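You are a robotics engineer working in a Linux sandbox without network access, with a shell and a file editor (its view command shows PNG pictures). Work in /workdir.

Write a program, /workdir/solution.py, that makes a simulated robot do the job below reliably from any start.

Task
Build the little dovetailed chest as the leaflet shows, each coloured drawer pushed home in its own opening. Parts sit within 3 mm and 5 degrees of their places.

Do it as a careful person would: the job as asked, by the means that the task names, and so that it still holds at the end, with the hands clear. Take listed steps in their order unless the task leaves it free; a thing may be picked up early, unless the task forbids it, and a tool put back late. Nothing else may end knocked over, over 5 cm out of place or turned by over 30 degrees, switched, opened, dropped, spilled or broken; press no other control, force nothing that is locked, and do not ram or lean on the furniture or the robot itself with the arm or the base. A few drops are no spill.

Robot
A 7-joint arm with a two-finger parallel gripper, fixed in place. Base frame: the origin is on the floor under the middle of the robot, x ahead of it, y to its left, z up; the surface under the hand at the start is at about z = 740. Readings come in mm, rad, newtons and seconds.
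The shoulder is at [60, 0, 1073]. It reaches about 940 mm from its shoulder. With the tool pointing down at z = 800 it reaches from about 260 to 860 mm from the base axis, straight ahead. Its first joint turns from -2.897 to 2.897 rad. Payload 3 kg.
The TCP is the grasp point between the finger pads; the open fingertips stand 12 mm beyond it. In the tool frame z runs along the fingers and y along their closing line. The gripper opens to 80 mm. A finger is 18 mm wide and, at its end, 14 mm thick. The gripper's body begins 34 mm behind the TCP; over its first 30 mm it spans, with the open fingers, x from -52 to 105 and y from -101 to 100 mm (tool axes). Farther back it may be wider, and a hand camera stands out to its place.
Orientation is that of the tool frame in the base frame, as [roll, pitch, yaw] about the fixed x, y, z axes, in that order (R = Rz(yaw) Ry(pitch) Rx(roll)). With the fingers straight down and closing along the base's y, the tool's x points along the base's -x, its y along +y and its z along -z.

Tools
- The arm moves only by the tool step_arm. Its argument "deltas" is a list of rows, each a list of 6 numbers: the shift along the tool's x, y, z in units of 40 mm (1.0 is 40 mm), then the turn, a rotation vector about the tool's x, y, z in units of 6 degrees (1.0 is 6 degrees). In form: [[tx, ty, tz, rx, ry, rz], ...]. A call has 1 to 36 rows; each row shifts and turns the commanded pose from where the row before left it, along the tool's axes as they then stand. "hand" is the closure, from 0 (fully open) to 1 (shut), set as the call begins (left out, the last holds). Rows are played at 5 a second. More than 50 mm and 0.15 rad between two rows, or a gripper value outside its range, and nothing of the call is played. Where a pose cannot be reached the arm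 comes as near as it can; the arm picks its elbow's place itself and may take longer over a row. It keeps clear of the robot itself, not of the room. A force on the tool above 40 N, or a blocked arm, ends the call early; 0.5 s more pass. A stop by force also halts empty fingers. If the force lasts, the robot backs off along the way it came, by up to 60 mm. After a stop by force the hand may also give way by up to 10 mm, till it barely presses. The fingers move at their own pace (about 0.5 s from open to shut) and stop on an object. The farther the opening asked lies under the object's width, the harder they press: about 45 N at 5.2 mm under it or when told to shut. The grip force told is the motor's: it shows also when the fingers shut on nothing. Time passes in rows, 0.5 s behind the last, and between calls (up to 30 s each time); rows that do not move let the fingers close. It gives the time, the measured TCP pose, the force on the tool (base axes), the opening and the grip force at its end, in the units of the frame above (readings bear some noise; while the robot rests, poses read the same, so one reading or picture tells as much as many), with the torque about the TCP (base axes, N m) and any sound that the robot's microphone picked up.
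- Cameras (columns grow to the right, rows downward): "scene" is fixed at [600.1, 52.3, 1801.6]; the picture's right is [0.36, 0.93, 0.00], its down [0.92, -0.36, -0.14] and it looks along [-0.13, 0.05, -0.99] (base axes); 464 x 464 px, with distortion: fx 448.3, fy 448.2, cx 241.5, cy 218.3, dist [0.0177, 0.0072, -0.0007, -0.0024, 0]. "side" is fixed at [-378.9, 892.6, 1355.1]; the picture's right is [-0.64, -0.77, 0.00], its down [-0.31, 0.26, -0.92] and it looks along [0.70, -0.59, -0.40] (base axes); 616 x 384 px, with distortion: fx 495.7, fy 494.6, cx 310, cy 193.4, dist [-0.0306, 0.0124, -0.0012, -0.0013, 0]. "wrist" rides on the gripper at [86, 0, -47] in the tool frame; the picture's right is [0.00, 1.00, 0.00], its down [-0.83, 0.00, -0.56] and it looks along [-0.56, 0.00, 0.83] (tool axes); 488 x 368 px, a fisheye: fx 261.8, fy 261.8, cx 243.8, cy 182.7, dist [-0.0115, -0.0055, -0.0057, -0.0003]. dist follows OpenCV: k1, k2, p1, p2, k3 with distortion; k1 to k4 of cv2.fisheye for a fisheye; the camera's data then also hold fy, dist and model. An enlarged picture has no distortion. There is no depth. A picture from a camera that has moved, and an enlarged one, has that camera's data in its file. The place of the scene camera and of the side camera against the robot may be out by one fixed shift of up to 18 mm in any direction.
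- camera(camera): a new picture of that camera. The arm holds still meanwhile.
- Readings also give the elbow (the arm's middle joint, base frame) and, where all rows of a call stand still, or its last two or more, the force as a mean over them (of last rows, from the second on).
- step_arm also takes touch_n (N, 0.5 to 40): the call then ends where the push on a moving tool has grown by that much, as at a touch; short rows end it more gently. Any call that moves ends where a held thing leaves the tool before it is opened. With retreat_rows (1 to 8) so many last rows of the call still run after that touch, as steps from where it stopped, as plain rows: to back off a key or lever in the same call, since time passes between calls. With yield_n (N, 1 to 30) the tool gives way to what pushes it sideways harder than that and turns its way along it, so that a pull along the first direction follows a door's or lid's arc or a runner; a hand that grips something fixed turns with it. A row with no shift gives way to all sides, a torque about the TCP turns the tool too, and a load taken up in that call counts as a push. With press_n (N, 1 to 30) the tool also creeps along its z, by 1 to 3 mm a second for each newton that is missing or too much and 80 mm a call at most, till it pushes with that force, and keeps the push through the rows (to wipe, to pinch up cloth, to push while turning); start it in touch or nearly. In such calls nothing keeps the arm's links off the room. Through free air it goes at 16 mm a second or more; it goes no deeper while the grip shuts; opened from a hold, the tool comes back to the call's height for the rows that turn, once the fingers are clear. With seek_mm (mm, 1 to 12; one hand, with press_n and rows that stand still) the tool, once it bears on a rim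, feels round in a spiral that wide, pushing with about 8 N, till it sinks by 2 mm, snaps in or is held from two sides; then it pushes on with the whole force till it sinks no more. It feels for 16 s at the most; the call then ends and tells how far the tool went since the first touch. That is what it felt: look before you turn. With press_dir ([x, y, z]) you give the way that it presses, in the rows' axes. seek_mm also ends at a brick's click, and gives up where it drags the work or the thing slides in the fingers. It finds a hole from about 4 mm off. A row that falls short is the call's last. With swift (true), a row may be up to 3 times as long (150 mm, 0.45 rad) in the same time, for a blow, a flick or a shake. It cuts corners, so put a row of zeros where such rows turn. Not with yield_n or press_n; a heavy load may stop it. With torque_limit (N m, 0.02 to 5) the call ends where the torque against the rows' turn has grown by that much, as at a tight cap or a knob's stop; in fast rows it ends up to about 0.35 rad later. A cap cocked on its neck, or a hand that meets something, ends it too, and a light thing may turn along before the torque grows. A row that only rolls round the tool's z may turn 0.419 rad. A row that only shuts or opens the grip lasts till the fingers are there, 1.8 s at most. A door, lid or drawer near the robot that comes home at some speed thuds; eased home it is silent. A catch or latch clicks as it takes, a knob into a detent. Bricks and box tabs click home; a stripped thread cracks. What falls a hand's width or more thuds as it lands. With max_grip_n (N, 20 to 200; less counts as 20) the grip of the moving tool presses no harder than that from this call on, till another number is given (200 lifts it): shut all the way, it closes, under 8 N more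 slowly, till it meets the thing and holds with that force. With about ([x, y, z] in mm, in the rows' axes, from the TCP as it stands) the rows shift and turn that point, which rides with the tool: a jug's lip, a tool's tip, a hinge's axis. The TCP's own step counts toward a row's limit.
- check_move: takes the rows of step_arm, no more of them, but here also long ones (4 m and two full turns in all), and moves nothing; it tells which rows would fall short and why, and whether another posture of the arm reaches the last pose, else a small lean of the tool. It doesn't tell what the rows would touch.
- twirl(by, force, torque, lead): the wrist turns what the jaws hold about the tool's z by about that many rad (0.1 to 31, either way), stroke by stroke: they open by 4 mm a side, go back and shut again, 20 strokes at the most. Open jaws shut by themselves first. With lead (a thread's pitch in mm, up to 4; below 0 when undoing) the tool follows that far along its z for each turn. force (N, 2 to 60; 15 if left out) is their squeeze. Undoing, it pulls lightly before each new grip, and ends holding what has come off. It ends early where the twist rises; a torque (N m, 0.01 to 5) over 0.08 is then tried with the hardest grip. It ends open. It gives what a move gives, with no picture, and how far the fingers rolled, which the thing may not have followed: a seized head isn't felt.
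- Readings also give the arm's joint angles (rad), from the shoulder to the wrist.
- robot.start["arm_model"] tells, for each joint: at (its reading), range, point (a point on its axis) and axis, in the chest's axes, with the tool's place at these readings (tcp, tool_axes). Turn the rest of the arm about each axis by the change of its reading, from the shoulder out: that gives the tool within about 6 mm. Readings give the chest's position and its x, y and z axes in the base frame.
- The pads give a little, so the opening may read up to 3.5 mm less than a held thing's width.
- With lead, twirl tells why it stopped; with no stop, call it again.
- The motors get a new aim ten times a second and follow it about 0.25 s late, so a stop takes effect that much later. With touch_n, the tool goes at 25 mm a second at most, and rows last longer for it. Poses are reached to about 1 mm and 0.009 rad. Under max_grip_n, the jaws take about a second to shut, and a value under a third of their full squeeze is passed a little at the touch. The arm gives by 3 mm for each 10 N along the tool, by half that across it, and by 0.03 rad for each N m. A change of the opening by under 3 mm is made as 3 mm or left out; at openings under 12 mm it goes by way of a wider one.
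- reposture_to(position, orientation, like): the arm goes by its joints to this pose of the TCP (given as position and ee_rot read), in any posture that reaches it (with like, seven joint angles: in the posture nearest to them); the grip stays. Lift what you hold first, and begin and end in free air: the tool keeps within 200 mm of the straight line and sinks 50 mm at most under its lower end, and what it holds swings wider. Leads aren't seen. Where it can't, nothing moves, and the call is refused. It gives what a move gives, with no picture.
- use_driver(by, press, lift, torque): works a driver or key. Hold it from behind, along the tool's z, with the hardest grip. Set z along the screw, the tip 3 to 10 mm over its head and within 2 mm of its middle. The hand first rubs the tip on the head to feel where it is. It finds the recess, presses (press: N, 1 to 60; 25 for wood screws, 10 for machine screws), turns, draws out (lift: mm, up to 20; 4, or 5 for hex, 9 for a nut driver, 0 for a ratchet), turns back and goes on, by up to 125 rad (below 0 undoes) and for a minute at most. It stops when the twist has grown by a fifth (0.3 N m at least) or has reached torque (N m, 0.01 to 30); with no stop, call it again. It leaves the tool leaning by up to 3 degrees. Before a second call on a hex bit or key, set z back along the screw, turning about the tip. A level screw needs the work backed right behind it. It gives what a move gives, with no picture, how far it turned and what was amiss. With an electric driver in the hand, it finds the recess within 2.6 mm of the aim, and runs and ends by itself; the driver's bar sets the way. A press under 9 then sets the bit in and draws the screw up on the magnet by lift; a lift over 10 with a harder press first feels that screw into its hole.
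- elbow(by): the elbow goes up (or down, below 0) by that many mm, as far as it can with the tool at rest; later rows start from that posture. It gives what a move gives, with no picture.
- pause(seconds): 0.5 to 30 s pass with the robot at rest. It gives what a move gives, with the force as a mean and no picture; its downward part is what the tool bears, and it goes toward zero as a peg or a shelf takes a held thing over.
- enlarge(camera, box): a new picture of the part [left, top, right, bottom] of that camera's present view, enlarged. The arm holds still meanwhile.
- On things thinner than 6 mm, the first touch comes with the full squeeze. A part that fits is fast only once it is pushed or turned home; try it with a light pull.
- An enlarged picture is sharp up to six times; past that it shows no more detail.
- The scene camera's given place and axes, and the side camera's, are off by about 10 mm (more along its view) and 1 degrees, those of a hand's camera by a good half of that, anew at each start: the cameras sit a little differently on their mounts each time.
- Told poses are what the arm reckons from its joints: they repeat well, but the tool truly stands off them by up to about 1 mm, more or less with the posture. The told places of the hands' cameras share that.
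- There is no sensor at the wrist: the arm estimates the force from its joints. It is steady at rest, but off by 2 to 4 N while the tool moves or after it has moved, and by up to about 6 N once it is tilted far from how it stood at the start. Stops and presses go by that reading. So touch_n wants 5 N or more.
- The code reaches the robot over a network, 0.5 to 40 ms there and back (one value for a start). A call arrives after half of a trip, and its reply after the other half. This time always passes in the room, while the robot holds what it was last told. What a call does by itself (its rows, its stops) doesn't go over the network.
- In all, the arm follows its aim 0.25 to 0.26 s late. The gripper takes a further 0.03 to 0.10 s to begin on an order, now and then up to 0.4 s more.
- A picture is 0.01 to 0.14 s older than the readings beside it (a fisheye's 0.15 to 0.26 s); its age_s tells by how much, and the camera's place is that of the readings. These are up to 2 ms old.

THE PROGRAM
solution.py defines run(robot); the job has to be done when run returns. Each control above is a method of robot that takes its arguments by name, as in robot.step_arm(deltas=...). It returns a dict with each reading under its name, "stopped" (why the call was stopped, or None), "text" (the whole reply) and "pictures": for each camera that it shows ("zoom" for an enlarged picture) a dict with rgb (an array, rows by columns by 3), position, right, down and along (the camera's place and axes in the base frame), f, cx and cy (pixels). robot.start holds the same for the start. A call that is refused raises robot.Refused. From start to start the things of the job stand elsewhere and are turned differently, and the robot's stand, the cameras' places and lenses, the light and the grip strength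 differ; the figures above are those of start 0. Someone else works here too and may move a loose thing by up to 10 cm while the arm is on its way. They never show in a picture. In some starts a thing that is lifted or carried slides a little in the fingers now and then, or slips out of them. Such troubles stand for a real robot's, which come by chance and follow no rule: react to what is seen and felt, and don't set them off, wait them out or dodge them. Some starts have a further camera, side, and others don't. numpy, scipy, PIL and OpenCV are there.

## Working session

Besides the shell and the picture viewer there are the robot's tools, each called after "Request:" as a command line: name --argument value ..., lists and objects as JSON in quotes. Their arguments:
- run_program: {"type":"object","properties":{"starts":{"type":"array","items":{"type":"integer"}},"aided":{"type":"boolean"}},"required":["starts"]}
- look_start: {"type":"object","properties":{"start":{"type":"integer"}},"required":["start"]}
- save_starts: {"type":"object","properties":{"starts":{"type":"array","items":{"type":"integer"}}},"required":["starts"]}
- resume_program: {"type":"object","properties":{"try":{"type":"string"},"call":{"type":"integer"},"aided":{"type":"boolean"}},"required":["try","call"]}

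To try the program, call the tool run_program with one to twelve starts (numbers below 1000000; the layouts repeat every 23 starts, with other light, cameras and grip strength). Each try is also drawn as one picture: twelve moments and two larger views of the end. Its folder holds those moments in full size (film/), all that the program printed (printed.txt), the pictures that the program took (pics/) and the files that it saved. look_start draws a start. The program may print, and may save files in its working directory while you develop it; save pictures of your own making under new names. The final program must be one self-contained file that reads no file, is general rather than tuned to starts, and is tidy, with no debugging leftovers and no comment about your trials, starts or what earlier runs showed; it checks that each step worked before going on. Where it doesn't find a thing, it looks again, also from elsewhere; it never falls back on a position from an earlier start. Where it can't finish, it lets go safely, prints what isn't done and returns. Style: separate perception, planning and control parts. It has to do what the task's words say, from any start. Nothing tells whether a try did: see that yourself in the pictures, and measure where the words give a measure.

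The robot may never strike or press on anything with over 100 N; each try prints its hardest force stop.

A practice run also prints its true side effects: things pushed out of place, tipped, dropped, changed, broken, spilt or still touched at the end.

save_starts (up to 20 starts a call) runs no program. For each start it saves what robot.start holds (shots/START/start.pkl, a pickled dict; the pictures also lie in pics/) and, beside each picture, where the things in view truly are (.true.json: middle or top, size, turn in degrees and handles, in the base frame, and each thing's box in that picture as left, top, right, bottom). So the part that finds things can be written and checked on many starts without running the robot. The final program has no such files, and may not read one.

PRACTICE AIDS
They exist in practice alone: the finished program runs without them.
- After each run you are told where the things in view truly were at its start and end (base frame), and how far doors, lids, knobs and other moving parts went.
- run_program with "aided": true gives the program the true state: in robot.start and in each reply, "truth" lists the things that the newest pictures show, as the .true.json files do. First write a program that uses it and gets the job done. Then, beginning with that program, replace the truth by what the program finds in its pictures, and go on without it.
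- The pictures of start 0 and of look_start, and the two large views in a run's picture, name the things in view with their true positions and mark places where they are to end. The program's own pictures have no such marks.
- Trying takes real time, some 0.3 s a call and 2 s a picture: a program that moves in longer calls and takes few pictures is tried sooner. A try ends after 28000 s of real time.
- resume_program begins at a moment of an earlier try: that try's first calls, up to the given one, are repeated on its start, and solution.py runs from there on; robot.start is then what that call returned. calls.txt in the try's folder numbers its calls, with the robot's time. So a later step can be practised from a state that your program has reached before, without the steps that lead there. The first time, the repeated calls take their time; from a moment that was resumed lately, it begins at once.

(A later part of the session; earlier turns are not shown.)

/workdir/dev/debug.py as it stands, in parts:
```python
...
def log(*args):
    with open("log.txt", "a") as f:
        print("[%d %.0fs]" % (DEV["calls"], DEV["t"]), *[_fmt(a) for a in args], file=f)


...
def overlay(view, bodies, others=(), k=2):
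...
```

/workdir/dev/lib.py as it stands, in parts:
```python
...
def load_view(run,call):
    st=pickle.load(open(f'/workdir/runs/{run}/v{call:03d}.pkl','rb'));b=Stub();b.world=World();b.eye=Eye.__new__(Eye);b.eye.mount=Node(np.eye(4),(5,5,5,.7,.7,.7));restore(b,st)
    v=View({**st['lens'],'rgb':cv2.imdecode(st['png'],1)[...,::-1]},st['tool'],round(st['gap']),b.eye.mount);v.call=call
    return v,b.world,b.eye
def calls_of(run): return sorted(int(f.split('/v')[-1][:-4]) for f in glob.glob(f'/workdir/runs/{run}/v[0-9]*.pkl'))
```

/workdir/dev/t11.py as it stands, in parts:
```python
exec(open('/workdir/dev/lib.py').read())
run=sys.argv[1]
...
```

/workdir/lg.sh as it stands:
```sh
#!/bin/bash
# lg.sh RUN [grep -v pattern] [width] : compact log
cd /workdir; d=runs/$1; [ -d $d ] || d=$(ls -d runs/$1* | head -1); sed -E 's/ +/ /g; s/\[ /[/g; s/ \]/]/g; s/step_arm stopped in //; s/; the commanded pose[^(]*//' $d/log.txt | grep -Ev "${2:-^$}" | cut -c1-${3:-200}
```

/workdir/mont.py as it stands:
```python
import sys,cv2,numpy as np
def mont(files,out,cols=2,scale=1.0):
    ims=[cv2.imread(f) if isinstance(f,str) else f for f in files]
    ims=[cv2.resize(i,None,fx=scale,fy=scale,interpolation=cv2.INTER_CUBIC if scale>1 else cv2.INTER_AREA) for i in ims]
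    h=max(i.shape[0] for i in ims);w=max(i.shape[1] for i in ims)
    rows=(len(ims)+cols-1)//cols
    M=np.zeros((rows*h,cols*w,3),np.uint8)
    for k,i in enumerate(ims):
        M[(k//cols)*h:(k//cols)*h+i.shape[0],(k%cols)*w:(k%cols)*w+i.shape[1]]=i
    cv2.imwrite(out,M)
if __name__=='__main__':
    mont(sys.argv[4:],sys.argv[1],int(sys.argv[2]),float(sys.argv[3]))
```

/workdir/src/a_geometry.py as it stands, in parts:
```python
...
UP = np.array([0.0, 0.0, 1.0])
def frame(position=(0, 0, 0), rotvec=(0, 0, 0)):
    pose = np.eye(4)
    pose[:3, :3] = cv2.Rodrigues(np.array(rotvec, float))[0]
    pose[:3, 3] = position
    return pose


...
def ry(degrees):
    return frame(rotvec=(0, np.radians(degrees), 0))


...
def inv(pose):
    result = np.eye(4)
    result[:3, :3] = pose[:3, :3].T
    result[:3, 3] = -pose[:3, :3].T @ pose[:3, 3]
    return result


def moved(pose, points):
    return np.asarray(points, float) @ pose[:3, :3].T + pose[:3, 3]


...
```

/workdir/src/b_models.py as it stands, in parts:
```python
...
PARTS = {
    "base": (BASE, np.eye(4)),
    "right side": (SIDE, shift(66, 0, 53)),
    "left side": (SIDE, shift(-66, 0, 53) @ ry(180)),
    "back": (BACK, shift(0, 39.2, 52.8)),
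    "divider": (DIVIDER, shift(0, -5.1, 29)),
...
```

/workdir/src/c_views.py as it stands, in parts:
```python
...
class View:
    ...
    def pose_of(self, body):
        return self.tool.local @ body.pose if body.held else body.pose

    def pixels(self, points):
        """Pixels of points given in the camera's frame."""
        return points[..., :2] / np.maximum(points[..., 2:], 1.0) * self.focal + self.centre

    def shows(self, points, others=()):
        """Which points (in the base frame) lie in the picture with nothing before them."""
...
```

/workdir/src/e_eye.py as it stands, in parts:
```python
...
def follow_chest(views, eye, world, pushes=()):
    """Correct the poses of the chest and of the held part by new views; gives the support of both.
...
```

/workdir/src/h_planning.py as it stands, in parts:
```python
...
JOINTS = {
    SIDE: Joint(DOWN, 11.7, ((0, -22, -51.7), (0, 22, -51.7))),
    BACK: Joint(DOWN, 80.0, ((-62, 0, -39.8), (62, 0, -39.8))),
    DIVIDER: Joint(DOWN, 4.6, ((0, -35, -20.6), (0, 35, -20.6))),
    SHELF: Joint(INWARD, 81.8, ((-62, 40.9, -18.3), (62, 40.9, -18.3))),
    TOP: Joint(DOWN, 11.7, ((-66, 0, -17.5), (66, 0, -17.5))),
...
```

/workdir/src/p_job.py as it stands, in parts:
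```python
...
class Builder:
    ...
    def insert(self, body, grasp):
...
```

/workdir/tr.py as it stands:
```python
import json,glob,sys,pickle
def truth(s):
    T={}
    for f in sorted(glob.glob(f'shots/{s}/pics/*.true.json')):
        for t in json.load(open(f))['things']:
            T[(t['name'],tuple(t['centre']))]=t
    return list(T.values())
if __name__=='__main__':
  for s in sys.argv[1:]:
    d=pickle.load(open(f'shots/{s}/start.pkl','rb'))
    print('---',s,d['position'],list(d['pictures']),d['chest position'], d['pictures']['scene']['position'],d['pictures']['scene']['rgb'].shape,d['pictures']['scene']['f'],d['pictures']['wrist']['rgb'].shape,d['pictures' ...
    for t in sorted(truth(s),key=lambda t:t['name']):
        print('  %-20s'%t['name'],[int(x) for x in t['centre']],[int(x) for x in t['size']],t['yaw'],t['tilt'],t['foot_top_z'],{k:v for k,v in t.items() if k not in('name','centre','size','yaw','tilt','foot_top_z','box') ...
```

```bash
cd /workdir; python3 mont.py v/a.png 2 0.42 runs/023_start11/o116_watch.jpg runs/023_start11/o134_watch.jpg runs/023_start11/o138_watch.jpg runs/023_start11/o142_watch.jpg;  python3 mont.py v/b.png 2 0.42 runs/023_start12/o145_watch.jpg runs/023_start12/o148_watch.jpg runs/023_start12/o151_watch.jpg runs/023_start12/o154_watch.jpg; python3 -c "
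from PIL import Image
print(Image.open('v/a.png').size)"
```

```text
(1640, 820)
```

View /workdir/v/a.png

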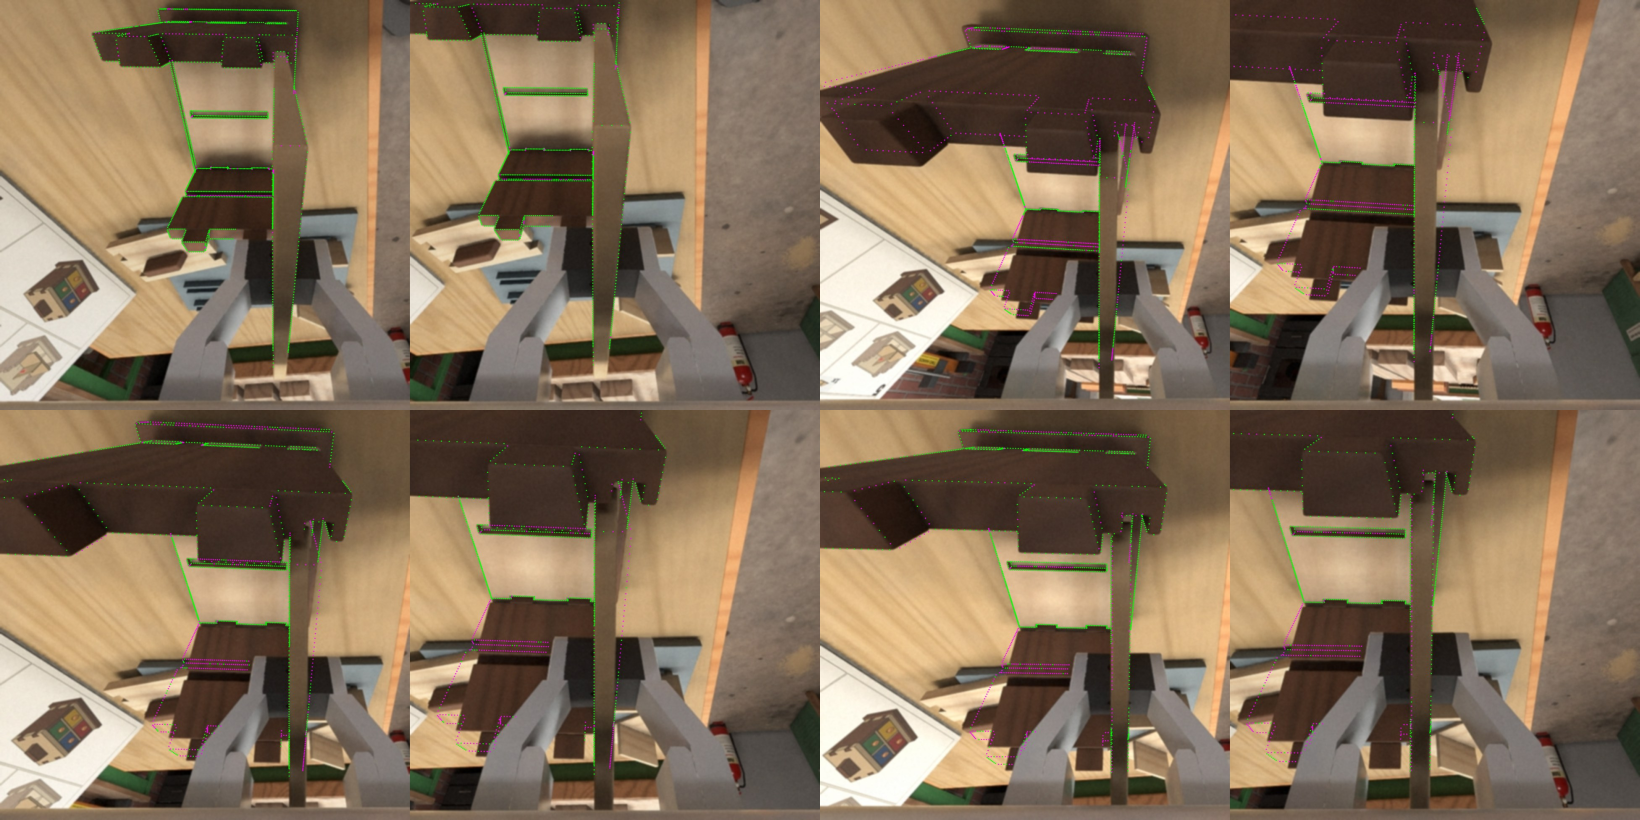

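View /workdir/v/b.png

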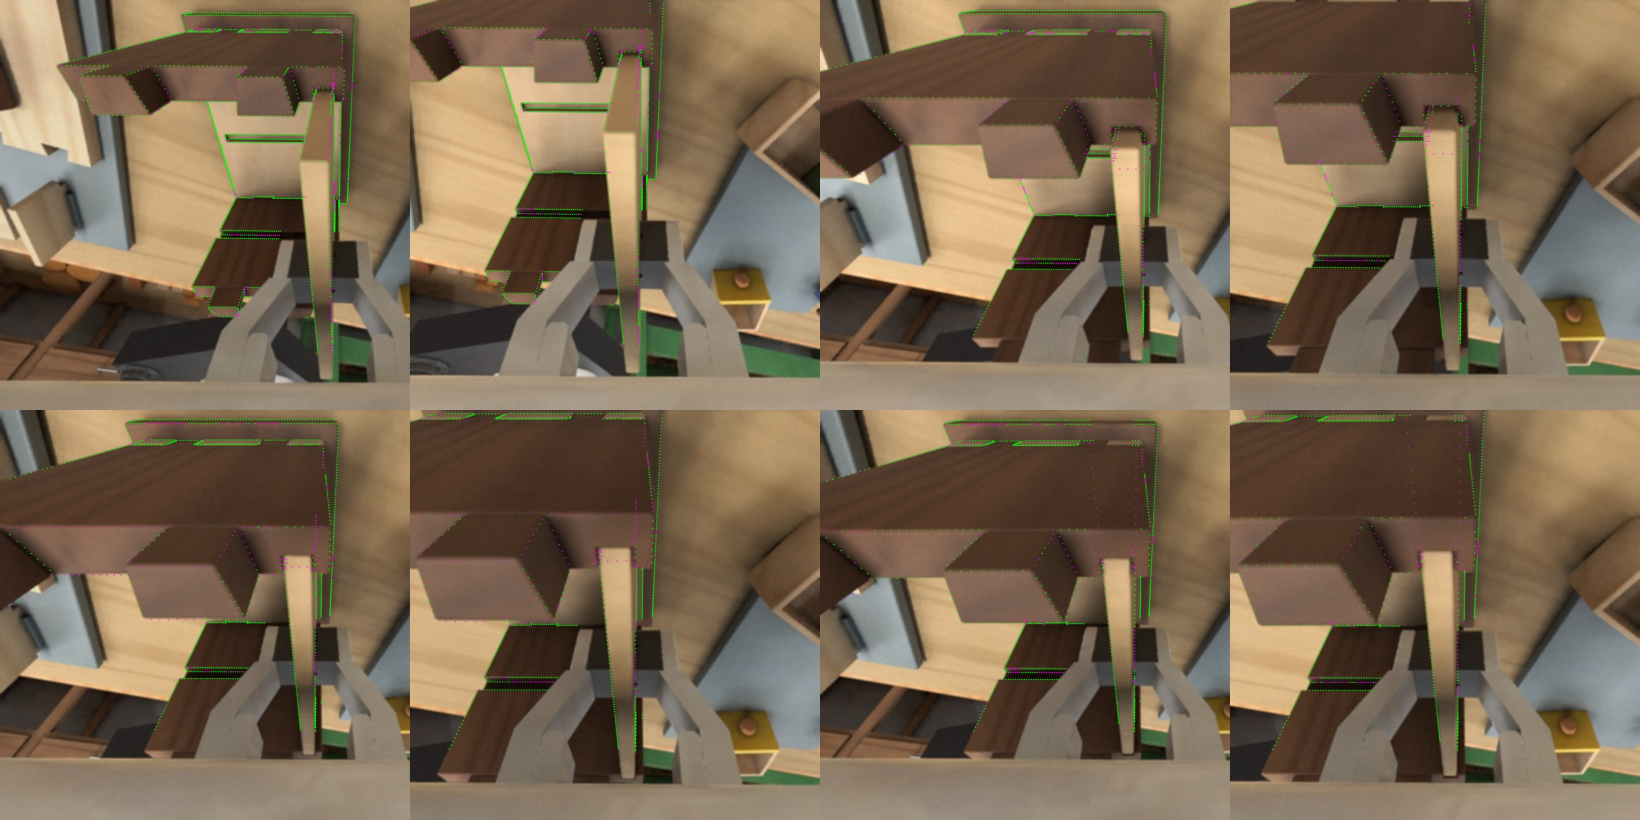

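```bash
cd /workdir; cat > dev/t14.py <<'E'
import re,glob,sys,numpy as np
for d in sorted(glob.glob('runs/02[23]_start*')) if len(sys.argv)<2 else sorted(glob.glob('runs/%s*'%sys.argv[1])):
    name=None;prev=None
    for l in open(d+'/log.txt'):
        m=re.match(r'\[(\d+) (\d+)s\] grip (\D+) ',l)
        if m: name=m.group(3);prev=np.zeros(6);k=0
        m=re.match(r'\[(\d+) \d+s\] watch (\[.*?\]) \[.*?\] \[(.*?)\]',l)
        if m:
            g=np.array(m.group(3).split(),float);k+=1
            if abs(g-prev).max()>1.3: print(d[5:],name,m.group(1),'view',k,(g-prev).round(1),m.group(2))
            prev=g
E
python3 dev/t14.py; for s in 022_start1 023_start5 023_start6 023_start14; do grep -B4 -E "STOPPED.*held" runs/$s/log.txt | grep -v follow | cut -c1-110 | tail -3; tail -4 runs/$s/calls.txt | cut -c1-260; done
```

```text
022_start3 yellow 324 view 2 [ 1.   0.2 -2.   0.6 -5.5  0.7] [0.8  0.63]
022_start3 yellow 334 view 3 [-1.6 -0.2  1.2 -0.2  5.6  0.1] [0.76 0.83]
022_start3 blue 378 view 3 [-1.4 -0.7 -0.1 -0.2  0.4 -0.2] [0.67 0.65]
023_start11 back 142 view 5 [ -1.    0.2   2.9   0.2 -23.8  -0.1] [0.69 0.77]
023_start12 back 148 view 5 [-0.3  0.5 -3.3  0.1  2.   0.4] [0.81 0.78]
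023_start12 back 154 view 7 [32.8 -0.  -1.9  1.6  1.1  0.1] [0.81 0.67]
023_start12 back 161 view 9 [-19.9  -0.4   3.7  -0.3  -2.   -0.2] [0.78 0.79]
023_start16 red 261 view 1 [-0.   0.1 -1.   1.1 -1.4  0.5] [0.81 0.73]
023_start16 red 279 view 5 [-0.3  0.   0.3  0.1  1.6  0. ] [0.73 0.78]
023_start16 red 283 view 6 [-0.5 -0.1  0.4 -0.6  1.7 -0.2] [0.73 0.82]
023_start16 blue 384 view 1 [-1.4  0.1 -0.4  0.1  0.5  0.4] [0.74 0.8 ]
023_start8 divider 173 view 2 [-0.   0.2  0.1 -0.5  1.5 -0.6] [0.84 0.88]
023_start8 shelf 202 view 1 [ 0.2  0.  17.8  0.2  0.2  0.2] [0.77 0.8 ]
023_start8 green 419 view 5 [-4.2  0.2  2.9 -0.1 13.  -0.5] [0.79 0.87]
[93 163s] hover left side 0.92 (0.20 0.04)
[96 166s] grip left side 12.00 [0.5 1.1 0.6]
[98 170s] STOPPED step_arm stopped in row 7: the held thing left the tool; the commanded pose is now the measu
95 165.4 s step_arm
96 166.3 s step_arm
97 167.7 s step_arm
98 169.6 s step_arm
[323 509s] hover yellow 0.76 (0.21 0.21)
[326 512s] grip yellow 56.00 [ 1.2  3.2 -1.9]
[327 514s] STOPPED step_arm stopped in row 4: the held thing left the tool; the commanded pose is now the meas
324 509.4 s step_arm
325 510.9 s step_arm
326 512.3 s step_arm
327 513.8 s step_arm
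[105 190s] hover back 0.79 (0.57 0.06)
[108 193s] grip back 5.90 [ 0.8 -0.5 -1.4]
[110 195s] STOPPED step_arm stopped in row 5: the held thing left the tool; the commanded pose is now the meas
107 191.8 s step_arm
108 192.7 s step_arm
109 193.8 s step_arm
110 195.2 s step_arm
[103 190s] hover back 0.90 (0.44 0.06)
[106 194s] grip back 6.10 [-1.2 -2.  -1.7]
[108 196s] STOPPED step_arm stopped in row 1: the held thing left the tool; the commanded pose is now the meas
105 192.7 s step_arm
106 193.6 s step_arm
107 194.9 s step_arm
108 195.5 s step_arm
```

```bash
cd /workdir; ./lg.sh 023_start16 follow 150 | grep -A6 -B3 TROUBLE; ./lg.sh 023_start10 follow 150 | grep -E "find|locate (back|yellow|green|blue|red)" | tail -9; python3 - <<'E'
import cv2,numpy as np
im=cv2.imread('/workdir/runs/023_start10/o021_survey.jpg');print(im.shape)
w=im.shape[1]//5
t=[im[:,i*w:(i+1)*w] for i in range(5)]
cv2.imwrite('/workdir/v/a.png',cv2.resize(np.hstack([t[0],t[1]]),None,fx=.8,fy=.8,interpolation=cv2.INTER_AREA))
E
python3 - <<'E'
import sys; sys.path.insert(0,'/workdir')
from tr import truth
for t in truth(10): print(t['name'],t['centre'],t['yaw'],t.get('size'))
E
```

```text
[417 575s] locate green 0.78 inf [618.41 -173.14 768.84 0.44 -0.09 -139.57]
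[417 575s] grasp green 0.00 [0. -23. 11.] 18.00
[420 582s] hover green 0.04 (0.03 0.00)
[420 582s] TROUBLE the green is not where it was
[420 582s] checkpoint 10
[422 586s] locate green 0.15 inf [607.56 -162.73 762.71 -6.14 10.95 -140.74]
[426 593s] find green [0.73 0.73 0.72] [[635.22 -111.8 770.5]]
[428 596s] locate green 0.78 inf [635.42 -111.61 769.03 0.46 -0.04 -137.47]
[428 596s] grasp green 0.00 [0. -23. 11.] 18.00
[431 602s] hover green 0.71 (0.39 0.25)
[113 212s] find back [0.46 0.46 0.44] [[591.86 -279.67 783.11]]
[115 216s] locate back 0.41 inf [583.21 -289.89 787.96 -0.62 21.59 22.92]
[125 232s] find back [0.55 0.46 0.44] [[768.81 90.17 788.47]]
[127 239s] locate back 0.74 inf [768.99 90.6 790.62 -0.04 -0.19 40.42]
[142 262s] locate back 0.91 inf [536.09 -58.59 779.78 -0.08 -0.03 -161.56]
[279 450s] locate red 0.74 inf [366.95 -450.87 768.08 0.1 0.45 171.75]
[316 507s] locate yellow 0.77 inf [427.85 -330.28 768.61 -0.04 -0.26 -134.96]
[358 572s] locate blue 0.79 inf [209.45 -360.09 765.17 7.12 -9. 13.96]
[403 635s] locate green 0.26 inf [1013.93 341.8 764.85 -6.19 22.15 61.52]
(976, 4880, 3)
chest base [590.0, -219.0, 753.0] -27.0 [160.0, 108.0, 26.0]
chest side [866.0, 52.0, 803.0] 40.0 [12.0, 92.0, 103.0]
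chest side [817.0, 11.0, 803.0] -140.0 [12.0, 92.0, 103.0]
chest back panel [769.0, 90.0, 791.0] -140.0 [129.0, 6.0, 80.0]
chest divider [620.0, 79.0, 772.0] -140.0 [6.0, 82.0, 41.0]
chest shelf [748.0, 219.0, 772.0] 24.0 [129.0, 82.0, 43.0]
chest top [746.0, -93.0, 768.0] 119.0 [144.0, 92.0, 35.0]
red brad drawer [367.0, -451.0, 769.0] 172.0 [56.0, 96.0, 36.0]
yellow brad drawer [264.0, -193.0, 766.0] 126.0 [56.0, 96.0, 36.0]
blue brad drawer [210.0, -360.0, 766.0] 14.0 [56.0, 96.0, 36.0]
green brad drawer [428.0, -330.0, 769.0] -135.0 [56.0, 96.0, 36.0]
```

View /workdir/v/a.png

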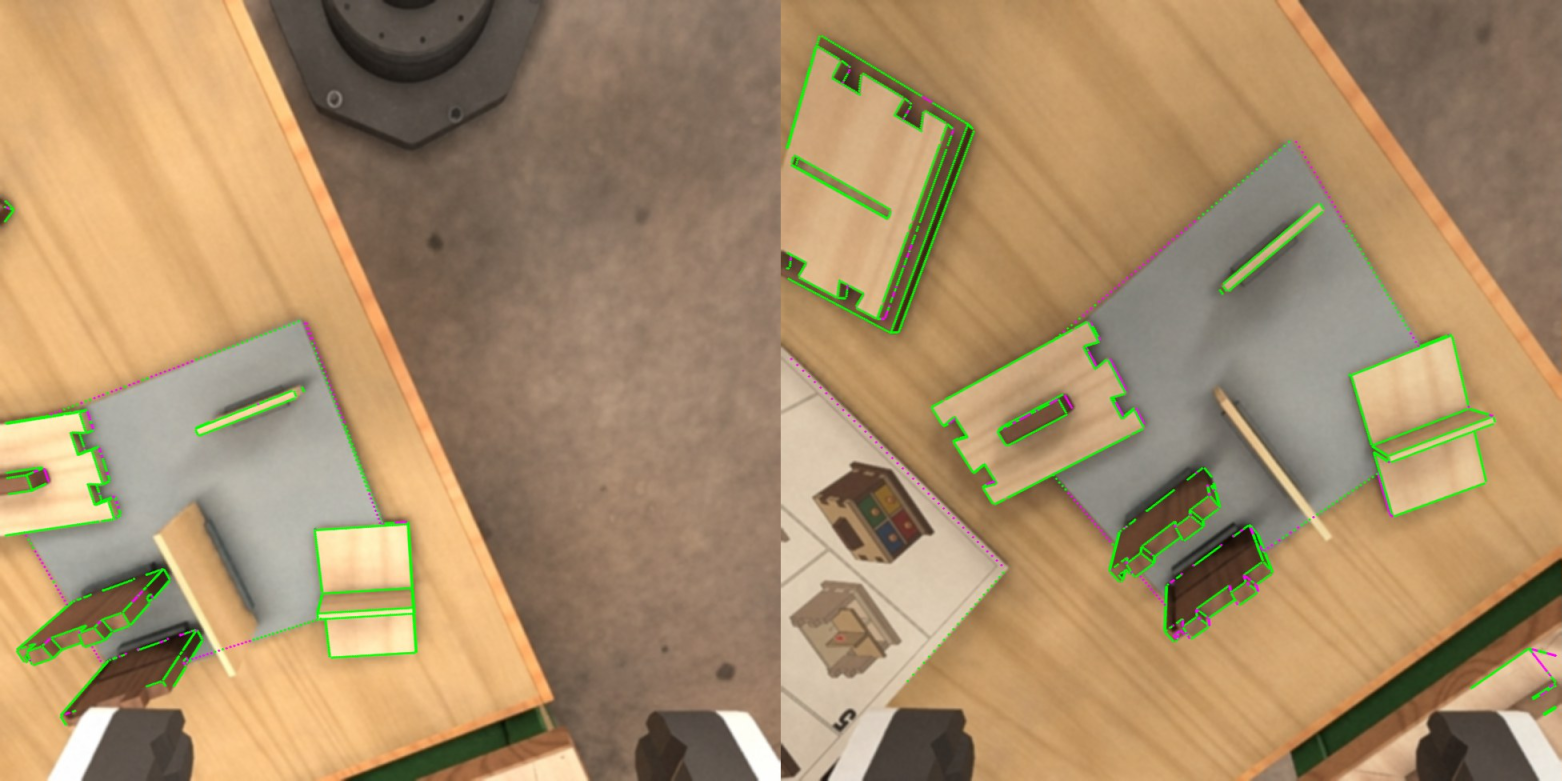

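```bash
cd /workdir; cp -r src bak/src_0730; cat > dev/t15.py <<'E'
exec(open('/workdir/dev/lib.py').read())
import os
out=[]
for run in ['023_start7','023_start9','023_start13','023_start15']:
    best=[]
    for c in calls_of(run):
        if c<100: continue
        v,w,e=load_view(run,c)
        for k,r in enumerate(w.racks):
            if any(np.linalg.norm((b.pose-r.pose)[:2,3])<20 and not b.held for b in w.bodies.values() if b.name in PARTS): continue
            P=moved(r.pose,r.shape.corners)
            if v.shows(P,[b for b in w.bodies.values() if b.name in PARTS]).all():
                px=v.pixels(moved(inv(v.camera),P)); best.append((np.ptp(px,axis=0).max()/max(r.shape.high[:2]),c,k))
        if c>260: break
    best.sort(reverse=True); seen=set()
    for s,c,k in best:
        if k in seen: continue
        seen.add(k); v,w,e=load_view(run,c); r=w.racks[k]
        im=cv2.resize(np.clip(v.image,0,255).astype(np.uint8)[...,::-1],None,fx=3,fy=3,interpolation=cv2.INTER_CUBIC)
        px=v.pixels(moved(inv(v.camera)@r.pose,r.shape.wire))*3+1
        for u in px: cv2.circle(im,tuple(u.astype(int)),1,(0,255,0),-1)
        m=px.mean(0).astype(int);h=int(np.ptp(px,axis=0).max()*.6)
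        im=cv2.resize(cv2.getRectSubPix(im,(2*h,2*h),(float(m[0]),float(m[1]))),(380,380))
        cv2.putText(im,f'{run[4:]} {c} {k} {r.shape.high[:2]}',(5,15),0,.45,(0,0,255));out.append((s,im))
out.sort(key=lambda o:-o[0]);ims=[o[1] for o in out[:8]]
cv2.imwrite('v/a.png',np.vstack([np.hstack(ims[:4]),np.hstack(ims[4:8])]))
E
python3 dev/t15.py
```

```text
Traceback (most recent call last):
  File "/workdir/dev/t15.py", line 26, in <module>
    cv2.imwrite('v/a.png',np.vstack([np.hstack(ims[:4]),np.hstack(ims[4:8])]))
                          ~~~~~~~~~^^^^^^^^^^^^^^^^^^^^^^^^^^^^^^^^^^^^^^^^^^
ValueError: all the input array dimensions except for the concatenation axis must match exactly, but along dimension 1, the array at index 0 has size 1520 and the array at index 1 has size 380
```

View /workdir/v/a.png

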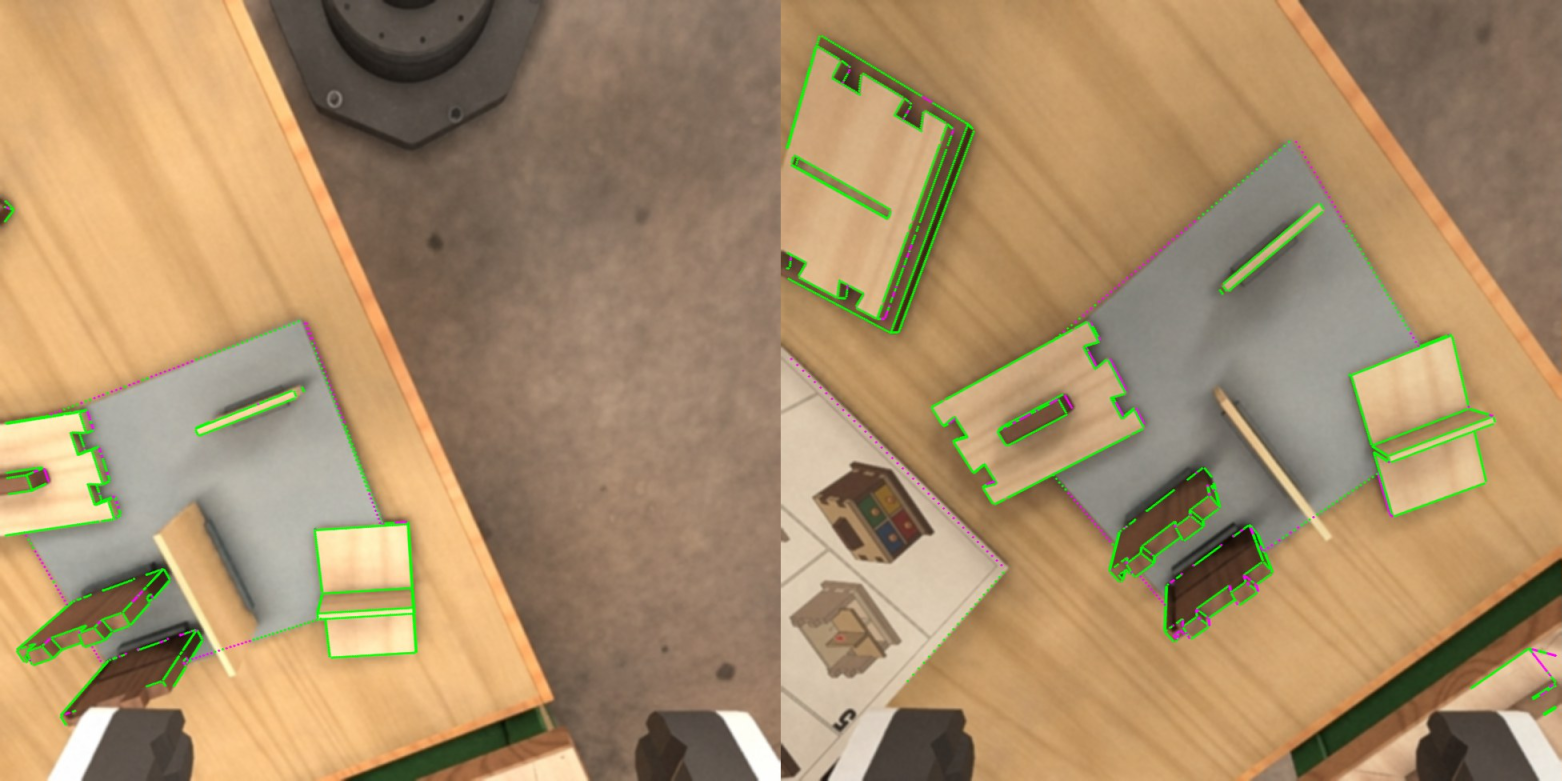

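```bash
cd /workdir; sed -i "s/^cv2.imwrite.*/ims+=[ims[0]*0]*8;cv2.imwrite('v\/a.png',np.vstack([np.hstack(ims[:4]),np.hstack(ims[4:8])]))/; s/if c>260: break/if c>400: break/" dev/t15.py; python3 dev/t15.py && echo ok
```

```text
ok
```

View /workdir/v/a.png

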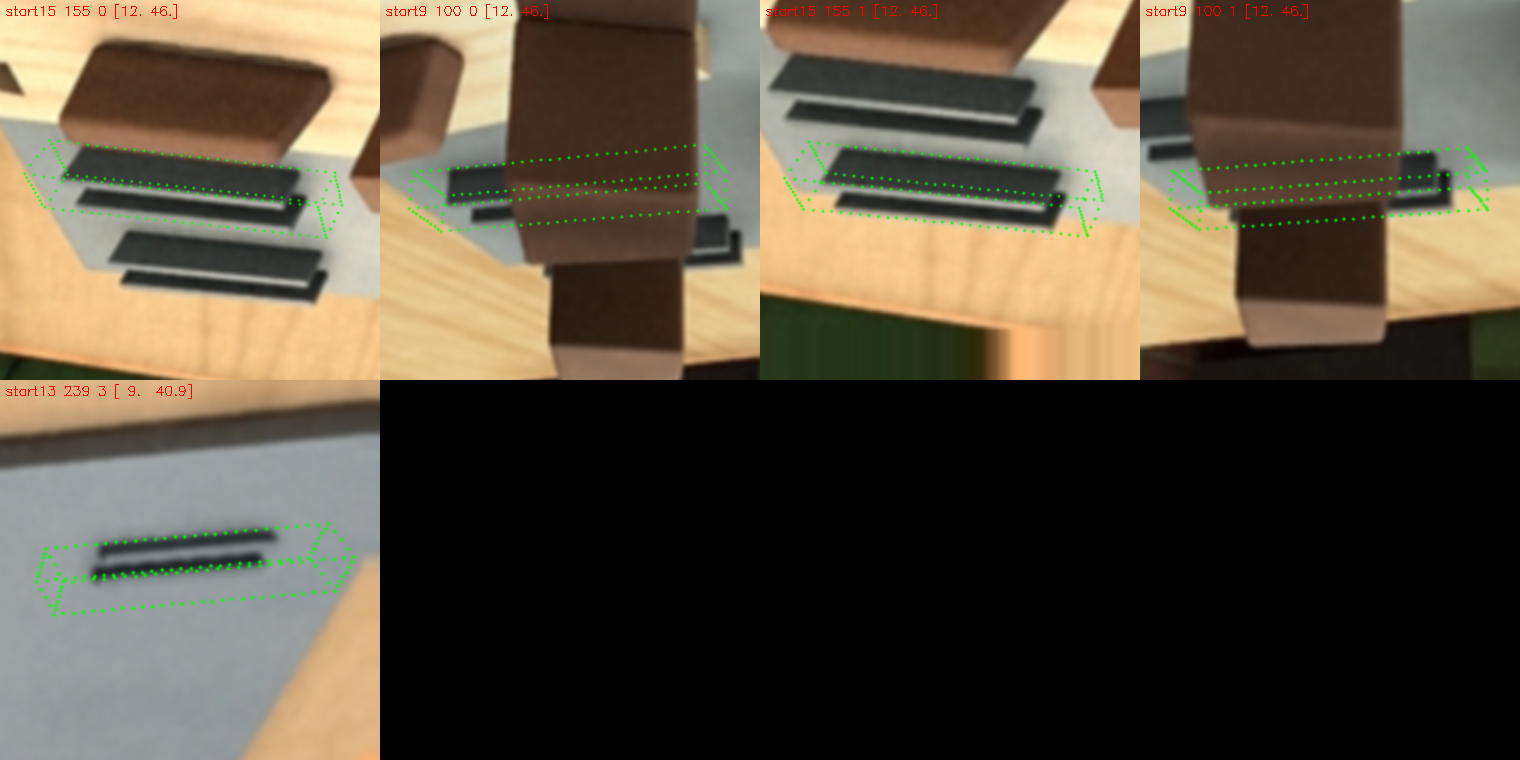

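```bash
cd /workdir; cat dev/t11.py; cat > dev/t16.py <<'E'
# perturbed-grip recovery test:  t16.py [parts,comma] [view index] 
exec(open('/workdir/dev/lib.py').read())
import re,multiprocessing as mp
def log(*a): pass
def watches(run):
    name=None
    for l in open(f'runs/{run}/log.txt'):
        m=re.match(r'\[(\d+) (\d+)s\] grip (\D+) ',l)
        if m: name=m.group(3);k=0
        m=re.match(r'\[(\d+) \d+s\] watch (\[.*?\]) \[.*?\] \[(.*?)\]',l)
        if m: k+=1; yield name,k,int(m.group(1))
def pair(run,c):
    a,w,e=load_view(run,c-1);b,_,_=load_view(run,c);b.mount=a.mount;b.tool=a.tool;return [a,b],w,e
def one(job):
    run,name,c,seed=job
    vs,w,e=pair(run,c);s0=follow_chest(vs,e,w);L=w.load;tips=moved(inv(PARTS[name][1]),PARTS[name][1][:3,3]+JOINTS[L.shape].tips)
    ref=moved(inv(w['base'].pose)@vs[0].pose_of(L),tips);out=[]
    r=np.random.default_rng(seed)
    for k in range(3):
        vs,w,e=pair(run,c);L=w.load
        down=-UP@vs[0].tool.local[:3,:3];down[1]=0
        d,a=[(r.uniform(2,20),r.normal()*1),(r.uniform(0,4),r.uniform(-14,14)),(r.uniform(0,12),r.uniform(-6,6))][k]
        L.local=L.prior=inv(frame(d*down+[r.normal(),0,0])@ry(a))@L.local
        t=time.time();s=follow_chest(vs,e,w)
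        out.append((abs(moved(inv(w['base'].pose)@vs[0].pose_of(L),tips)-ref).max(),s[1]-s0[1],d,a,time.time()-t))
    return name,run,c,s0[1],out
if __name__=='__main__':
    parts=sys.argv[1].split(',');K=int(sys.argv[2]) if len(sys.argv)>2 else 1
    runs=[d[5:] for d in sorted(glob.glob('runs/02[23]_start*'))]
    jobs=[(run,n,c,c) for run in runs for n,k,c in watches(run) if k==K and any(p in n for p in parts)]
    res=mp.Pool(2).map(one,jobs,1)
    for p in parts:
        R=[r for r in res if p in r[0]];E=np.array([o for r in R for o in r[4]])
        print(p,len(E),'err<.5 %.2f <1 %.2f <3 %.2f'%tuple((E[:,0]<x).mean() for x in(.5,1,3)),'s0',np.percentile([r[3] for r in R],[0,50]),'t %.1f'%E[:,4].mean(),'bad:',[(r[1][4:],r[2],*np.round(o[:4],2).tolist()) for r in R for o in r[4] if o[0]>1][:5])
E
OMP_NUM_THREADS=1 python3 dev/t16.py side,back,divider,shelf,top,red,blue
```

```text
exec(open('/workdir/dev/lib.py').read())
run=sys.argv[1]
for c in map(int,sys.argv[2:]):
    v,w,eye=load_view(run,c);t=time.time()
    sh=follow_chest([v],eye,w);print(c,sh,six(w['base'].pose),'%.1fs'%(time.time()-t))
side 93 err<.5 0.51 <1 0.62 <3 0.71 s0 [0.81 0.88] t 0.8 bad: [('start1', 43, 13.19, -0.08, 13.74, 0.68), ('start1', 43, 9.78, -0.1, 10.06, 0.42), ('start2', 99, 5.03, -0.17, 9.3, -5.51), ('start3', 93, 9.73, -0.31, 19.74, -0.81), ('start4', 84, 15.07, -0.25, 15.18, -0.36)]
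back 39 err<.5 0.03 <1 0.10 <3 0.33 s0 [0.77 0.88] t 0.8 bad: [('start2', 129, 4.67, -0.06, 8.92, -1.72), ('start2', 129, 2.28, -0.09, 2.39, 2.33), ('start3', 125, 15.68, -0.09, 17.33, -2.71), ('start3', 125, 1.29, -0.05, 0.48, 3.09), ('start3', 125, 19.89, -0.11, 7.93, 3.15)]
divider 39 err<.5 0.03 <1 0.10 <3 0.36 s0 [0.78 0.87] t 0.9 bad: [('start2', 174, 8.96, -0.01, 18.57, 0.69), ('start2', 174, 1.55, 0.03, 2.73, -13.62), ('start2', 174, 1.15, -0.01, 0.7, 1.66), ('start3', 161, 6.76, 0.02, 10.43, 1.24), ('start3', 161, 12.87, 0.03, 2.15, 12.75)]
shelf 39 err<.5 0.87 <1 0.95 <3 0.95 s0 [0.73 0.8 ] t 1.6 bad: [('start2', 204, 4.97, -0.34, 6.54, -4.01), ('start8', 202, 8.69, -0.27, 11.13, 1.9)]
top 39 err<.5 1.00 <1 1.00 <3 1.00 s0 [0.83 0.87] t 1.7 bad: []
red 39 err<.5 0.15 <1 0.36 <3 0.72 s0 [0.71 0.78] t 1.2 bad: [('start2', 273, 1.66, -0.09, 5.46, 0.59), ('start2', 273, 6.57, -0.2, 3.39, 12.33), ('start2', 273, 1.24, -0.06, 6.01, 5.55), ('start3', 267, 2.98, -0.02, 12.41, -0.17), ('start3', 267, 2.95, -0.03, 0.62, -11.16)]
blue 36 err<.5 0.22 <1 0.44 <3 0.67 s0 [0.61 0.81] t 2.0 bad: [('start2', 374, 2.18, -0.01, 7.99, 4.14), ('start3', 370, 14.24, -0.03, 16.95, 1.27), ('start3', 370, 2.76, 0.16, 0.81, -12.79), ('start3', 370, 3.06, 0.06, 0.39, 4.89), ('start10', 370, 1.33, -0.0, 0.39, 4.89)]
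```

```bash
cd /workdir; cat > dev/t17.py <<'E'
exec(open('/workdir/dev/t16.py').read().split("def one")[0])
ims=[]
for run,part in [('023_start7','right side'),('023_start7','back'),('023_start7','divider'),('022_start2','divider'),('022_start3','divider'),('023_start7','red'),('022_start3','red'),('022_start3','blue')]:
    c=[c for n,k,c in watches(run) if n==part and k==1][0]
    vs,w,e=pair(run,c);follow_chest(vs,e,w)
    ims.append(cv2.resize(overlay(vs[1],[w.load],w.chest,k=2),(470,470),interpolation=cv2.INTER_AREA))
cv2.imwrite('v/a.png',np.vstack([np.hstack(ims[:4]),np.hstack(ims[4:8])]))
E
python3 dev/t17.py && echo ok
```

```text
ok
```

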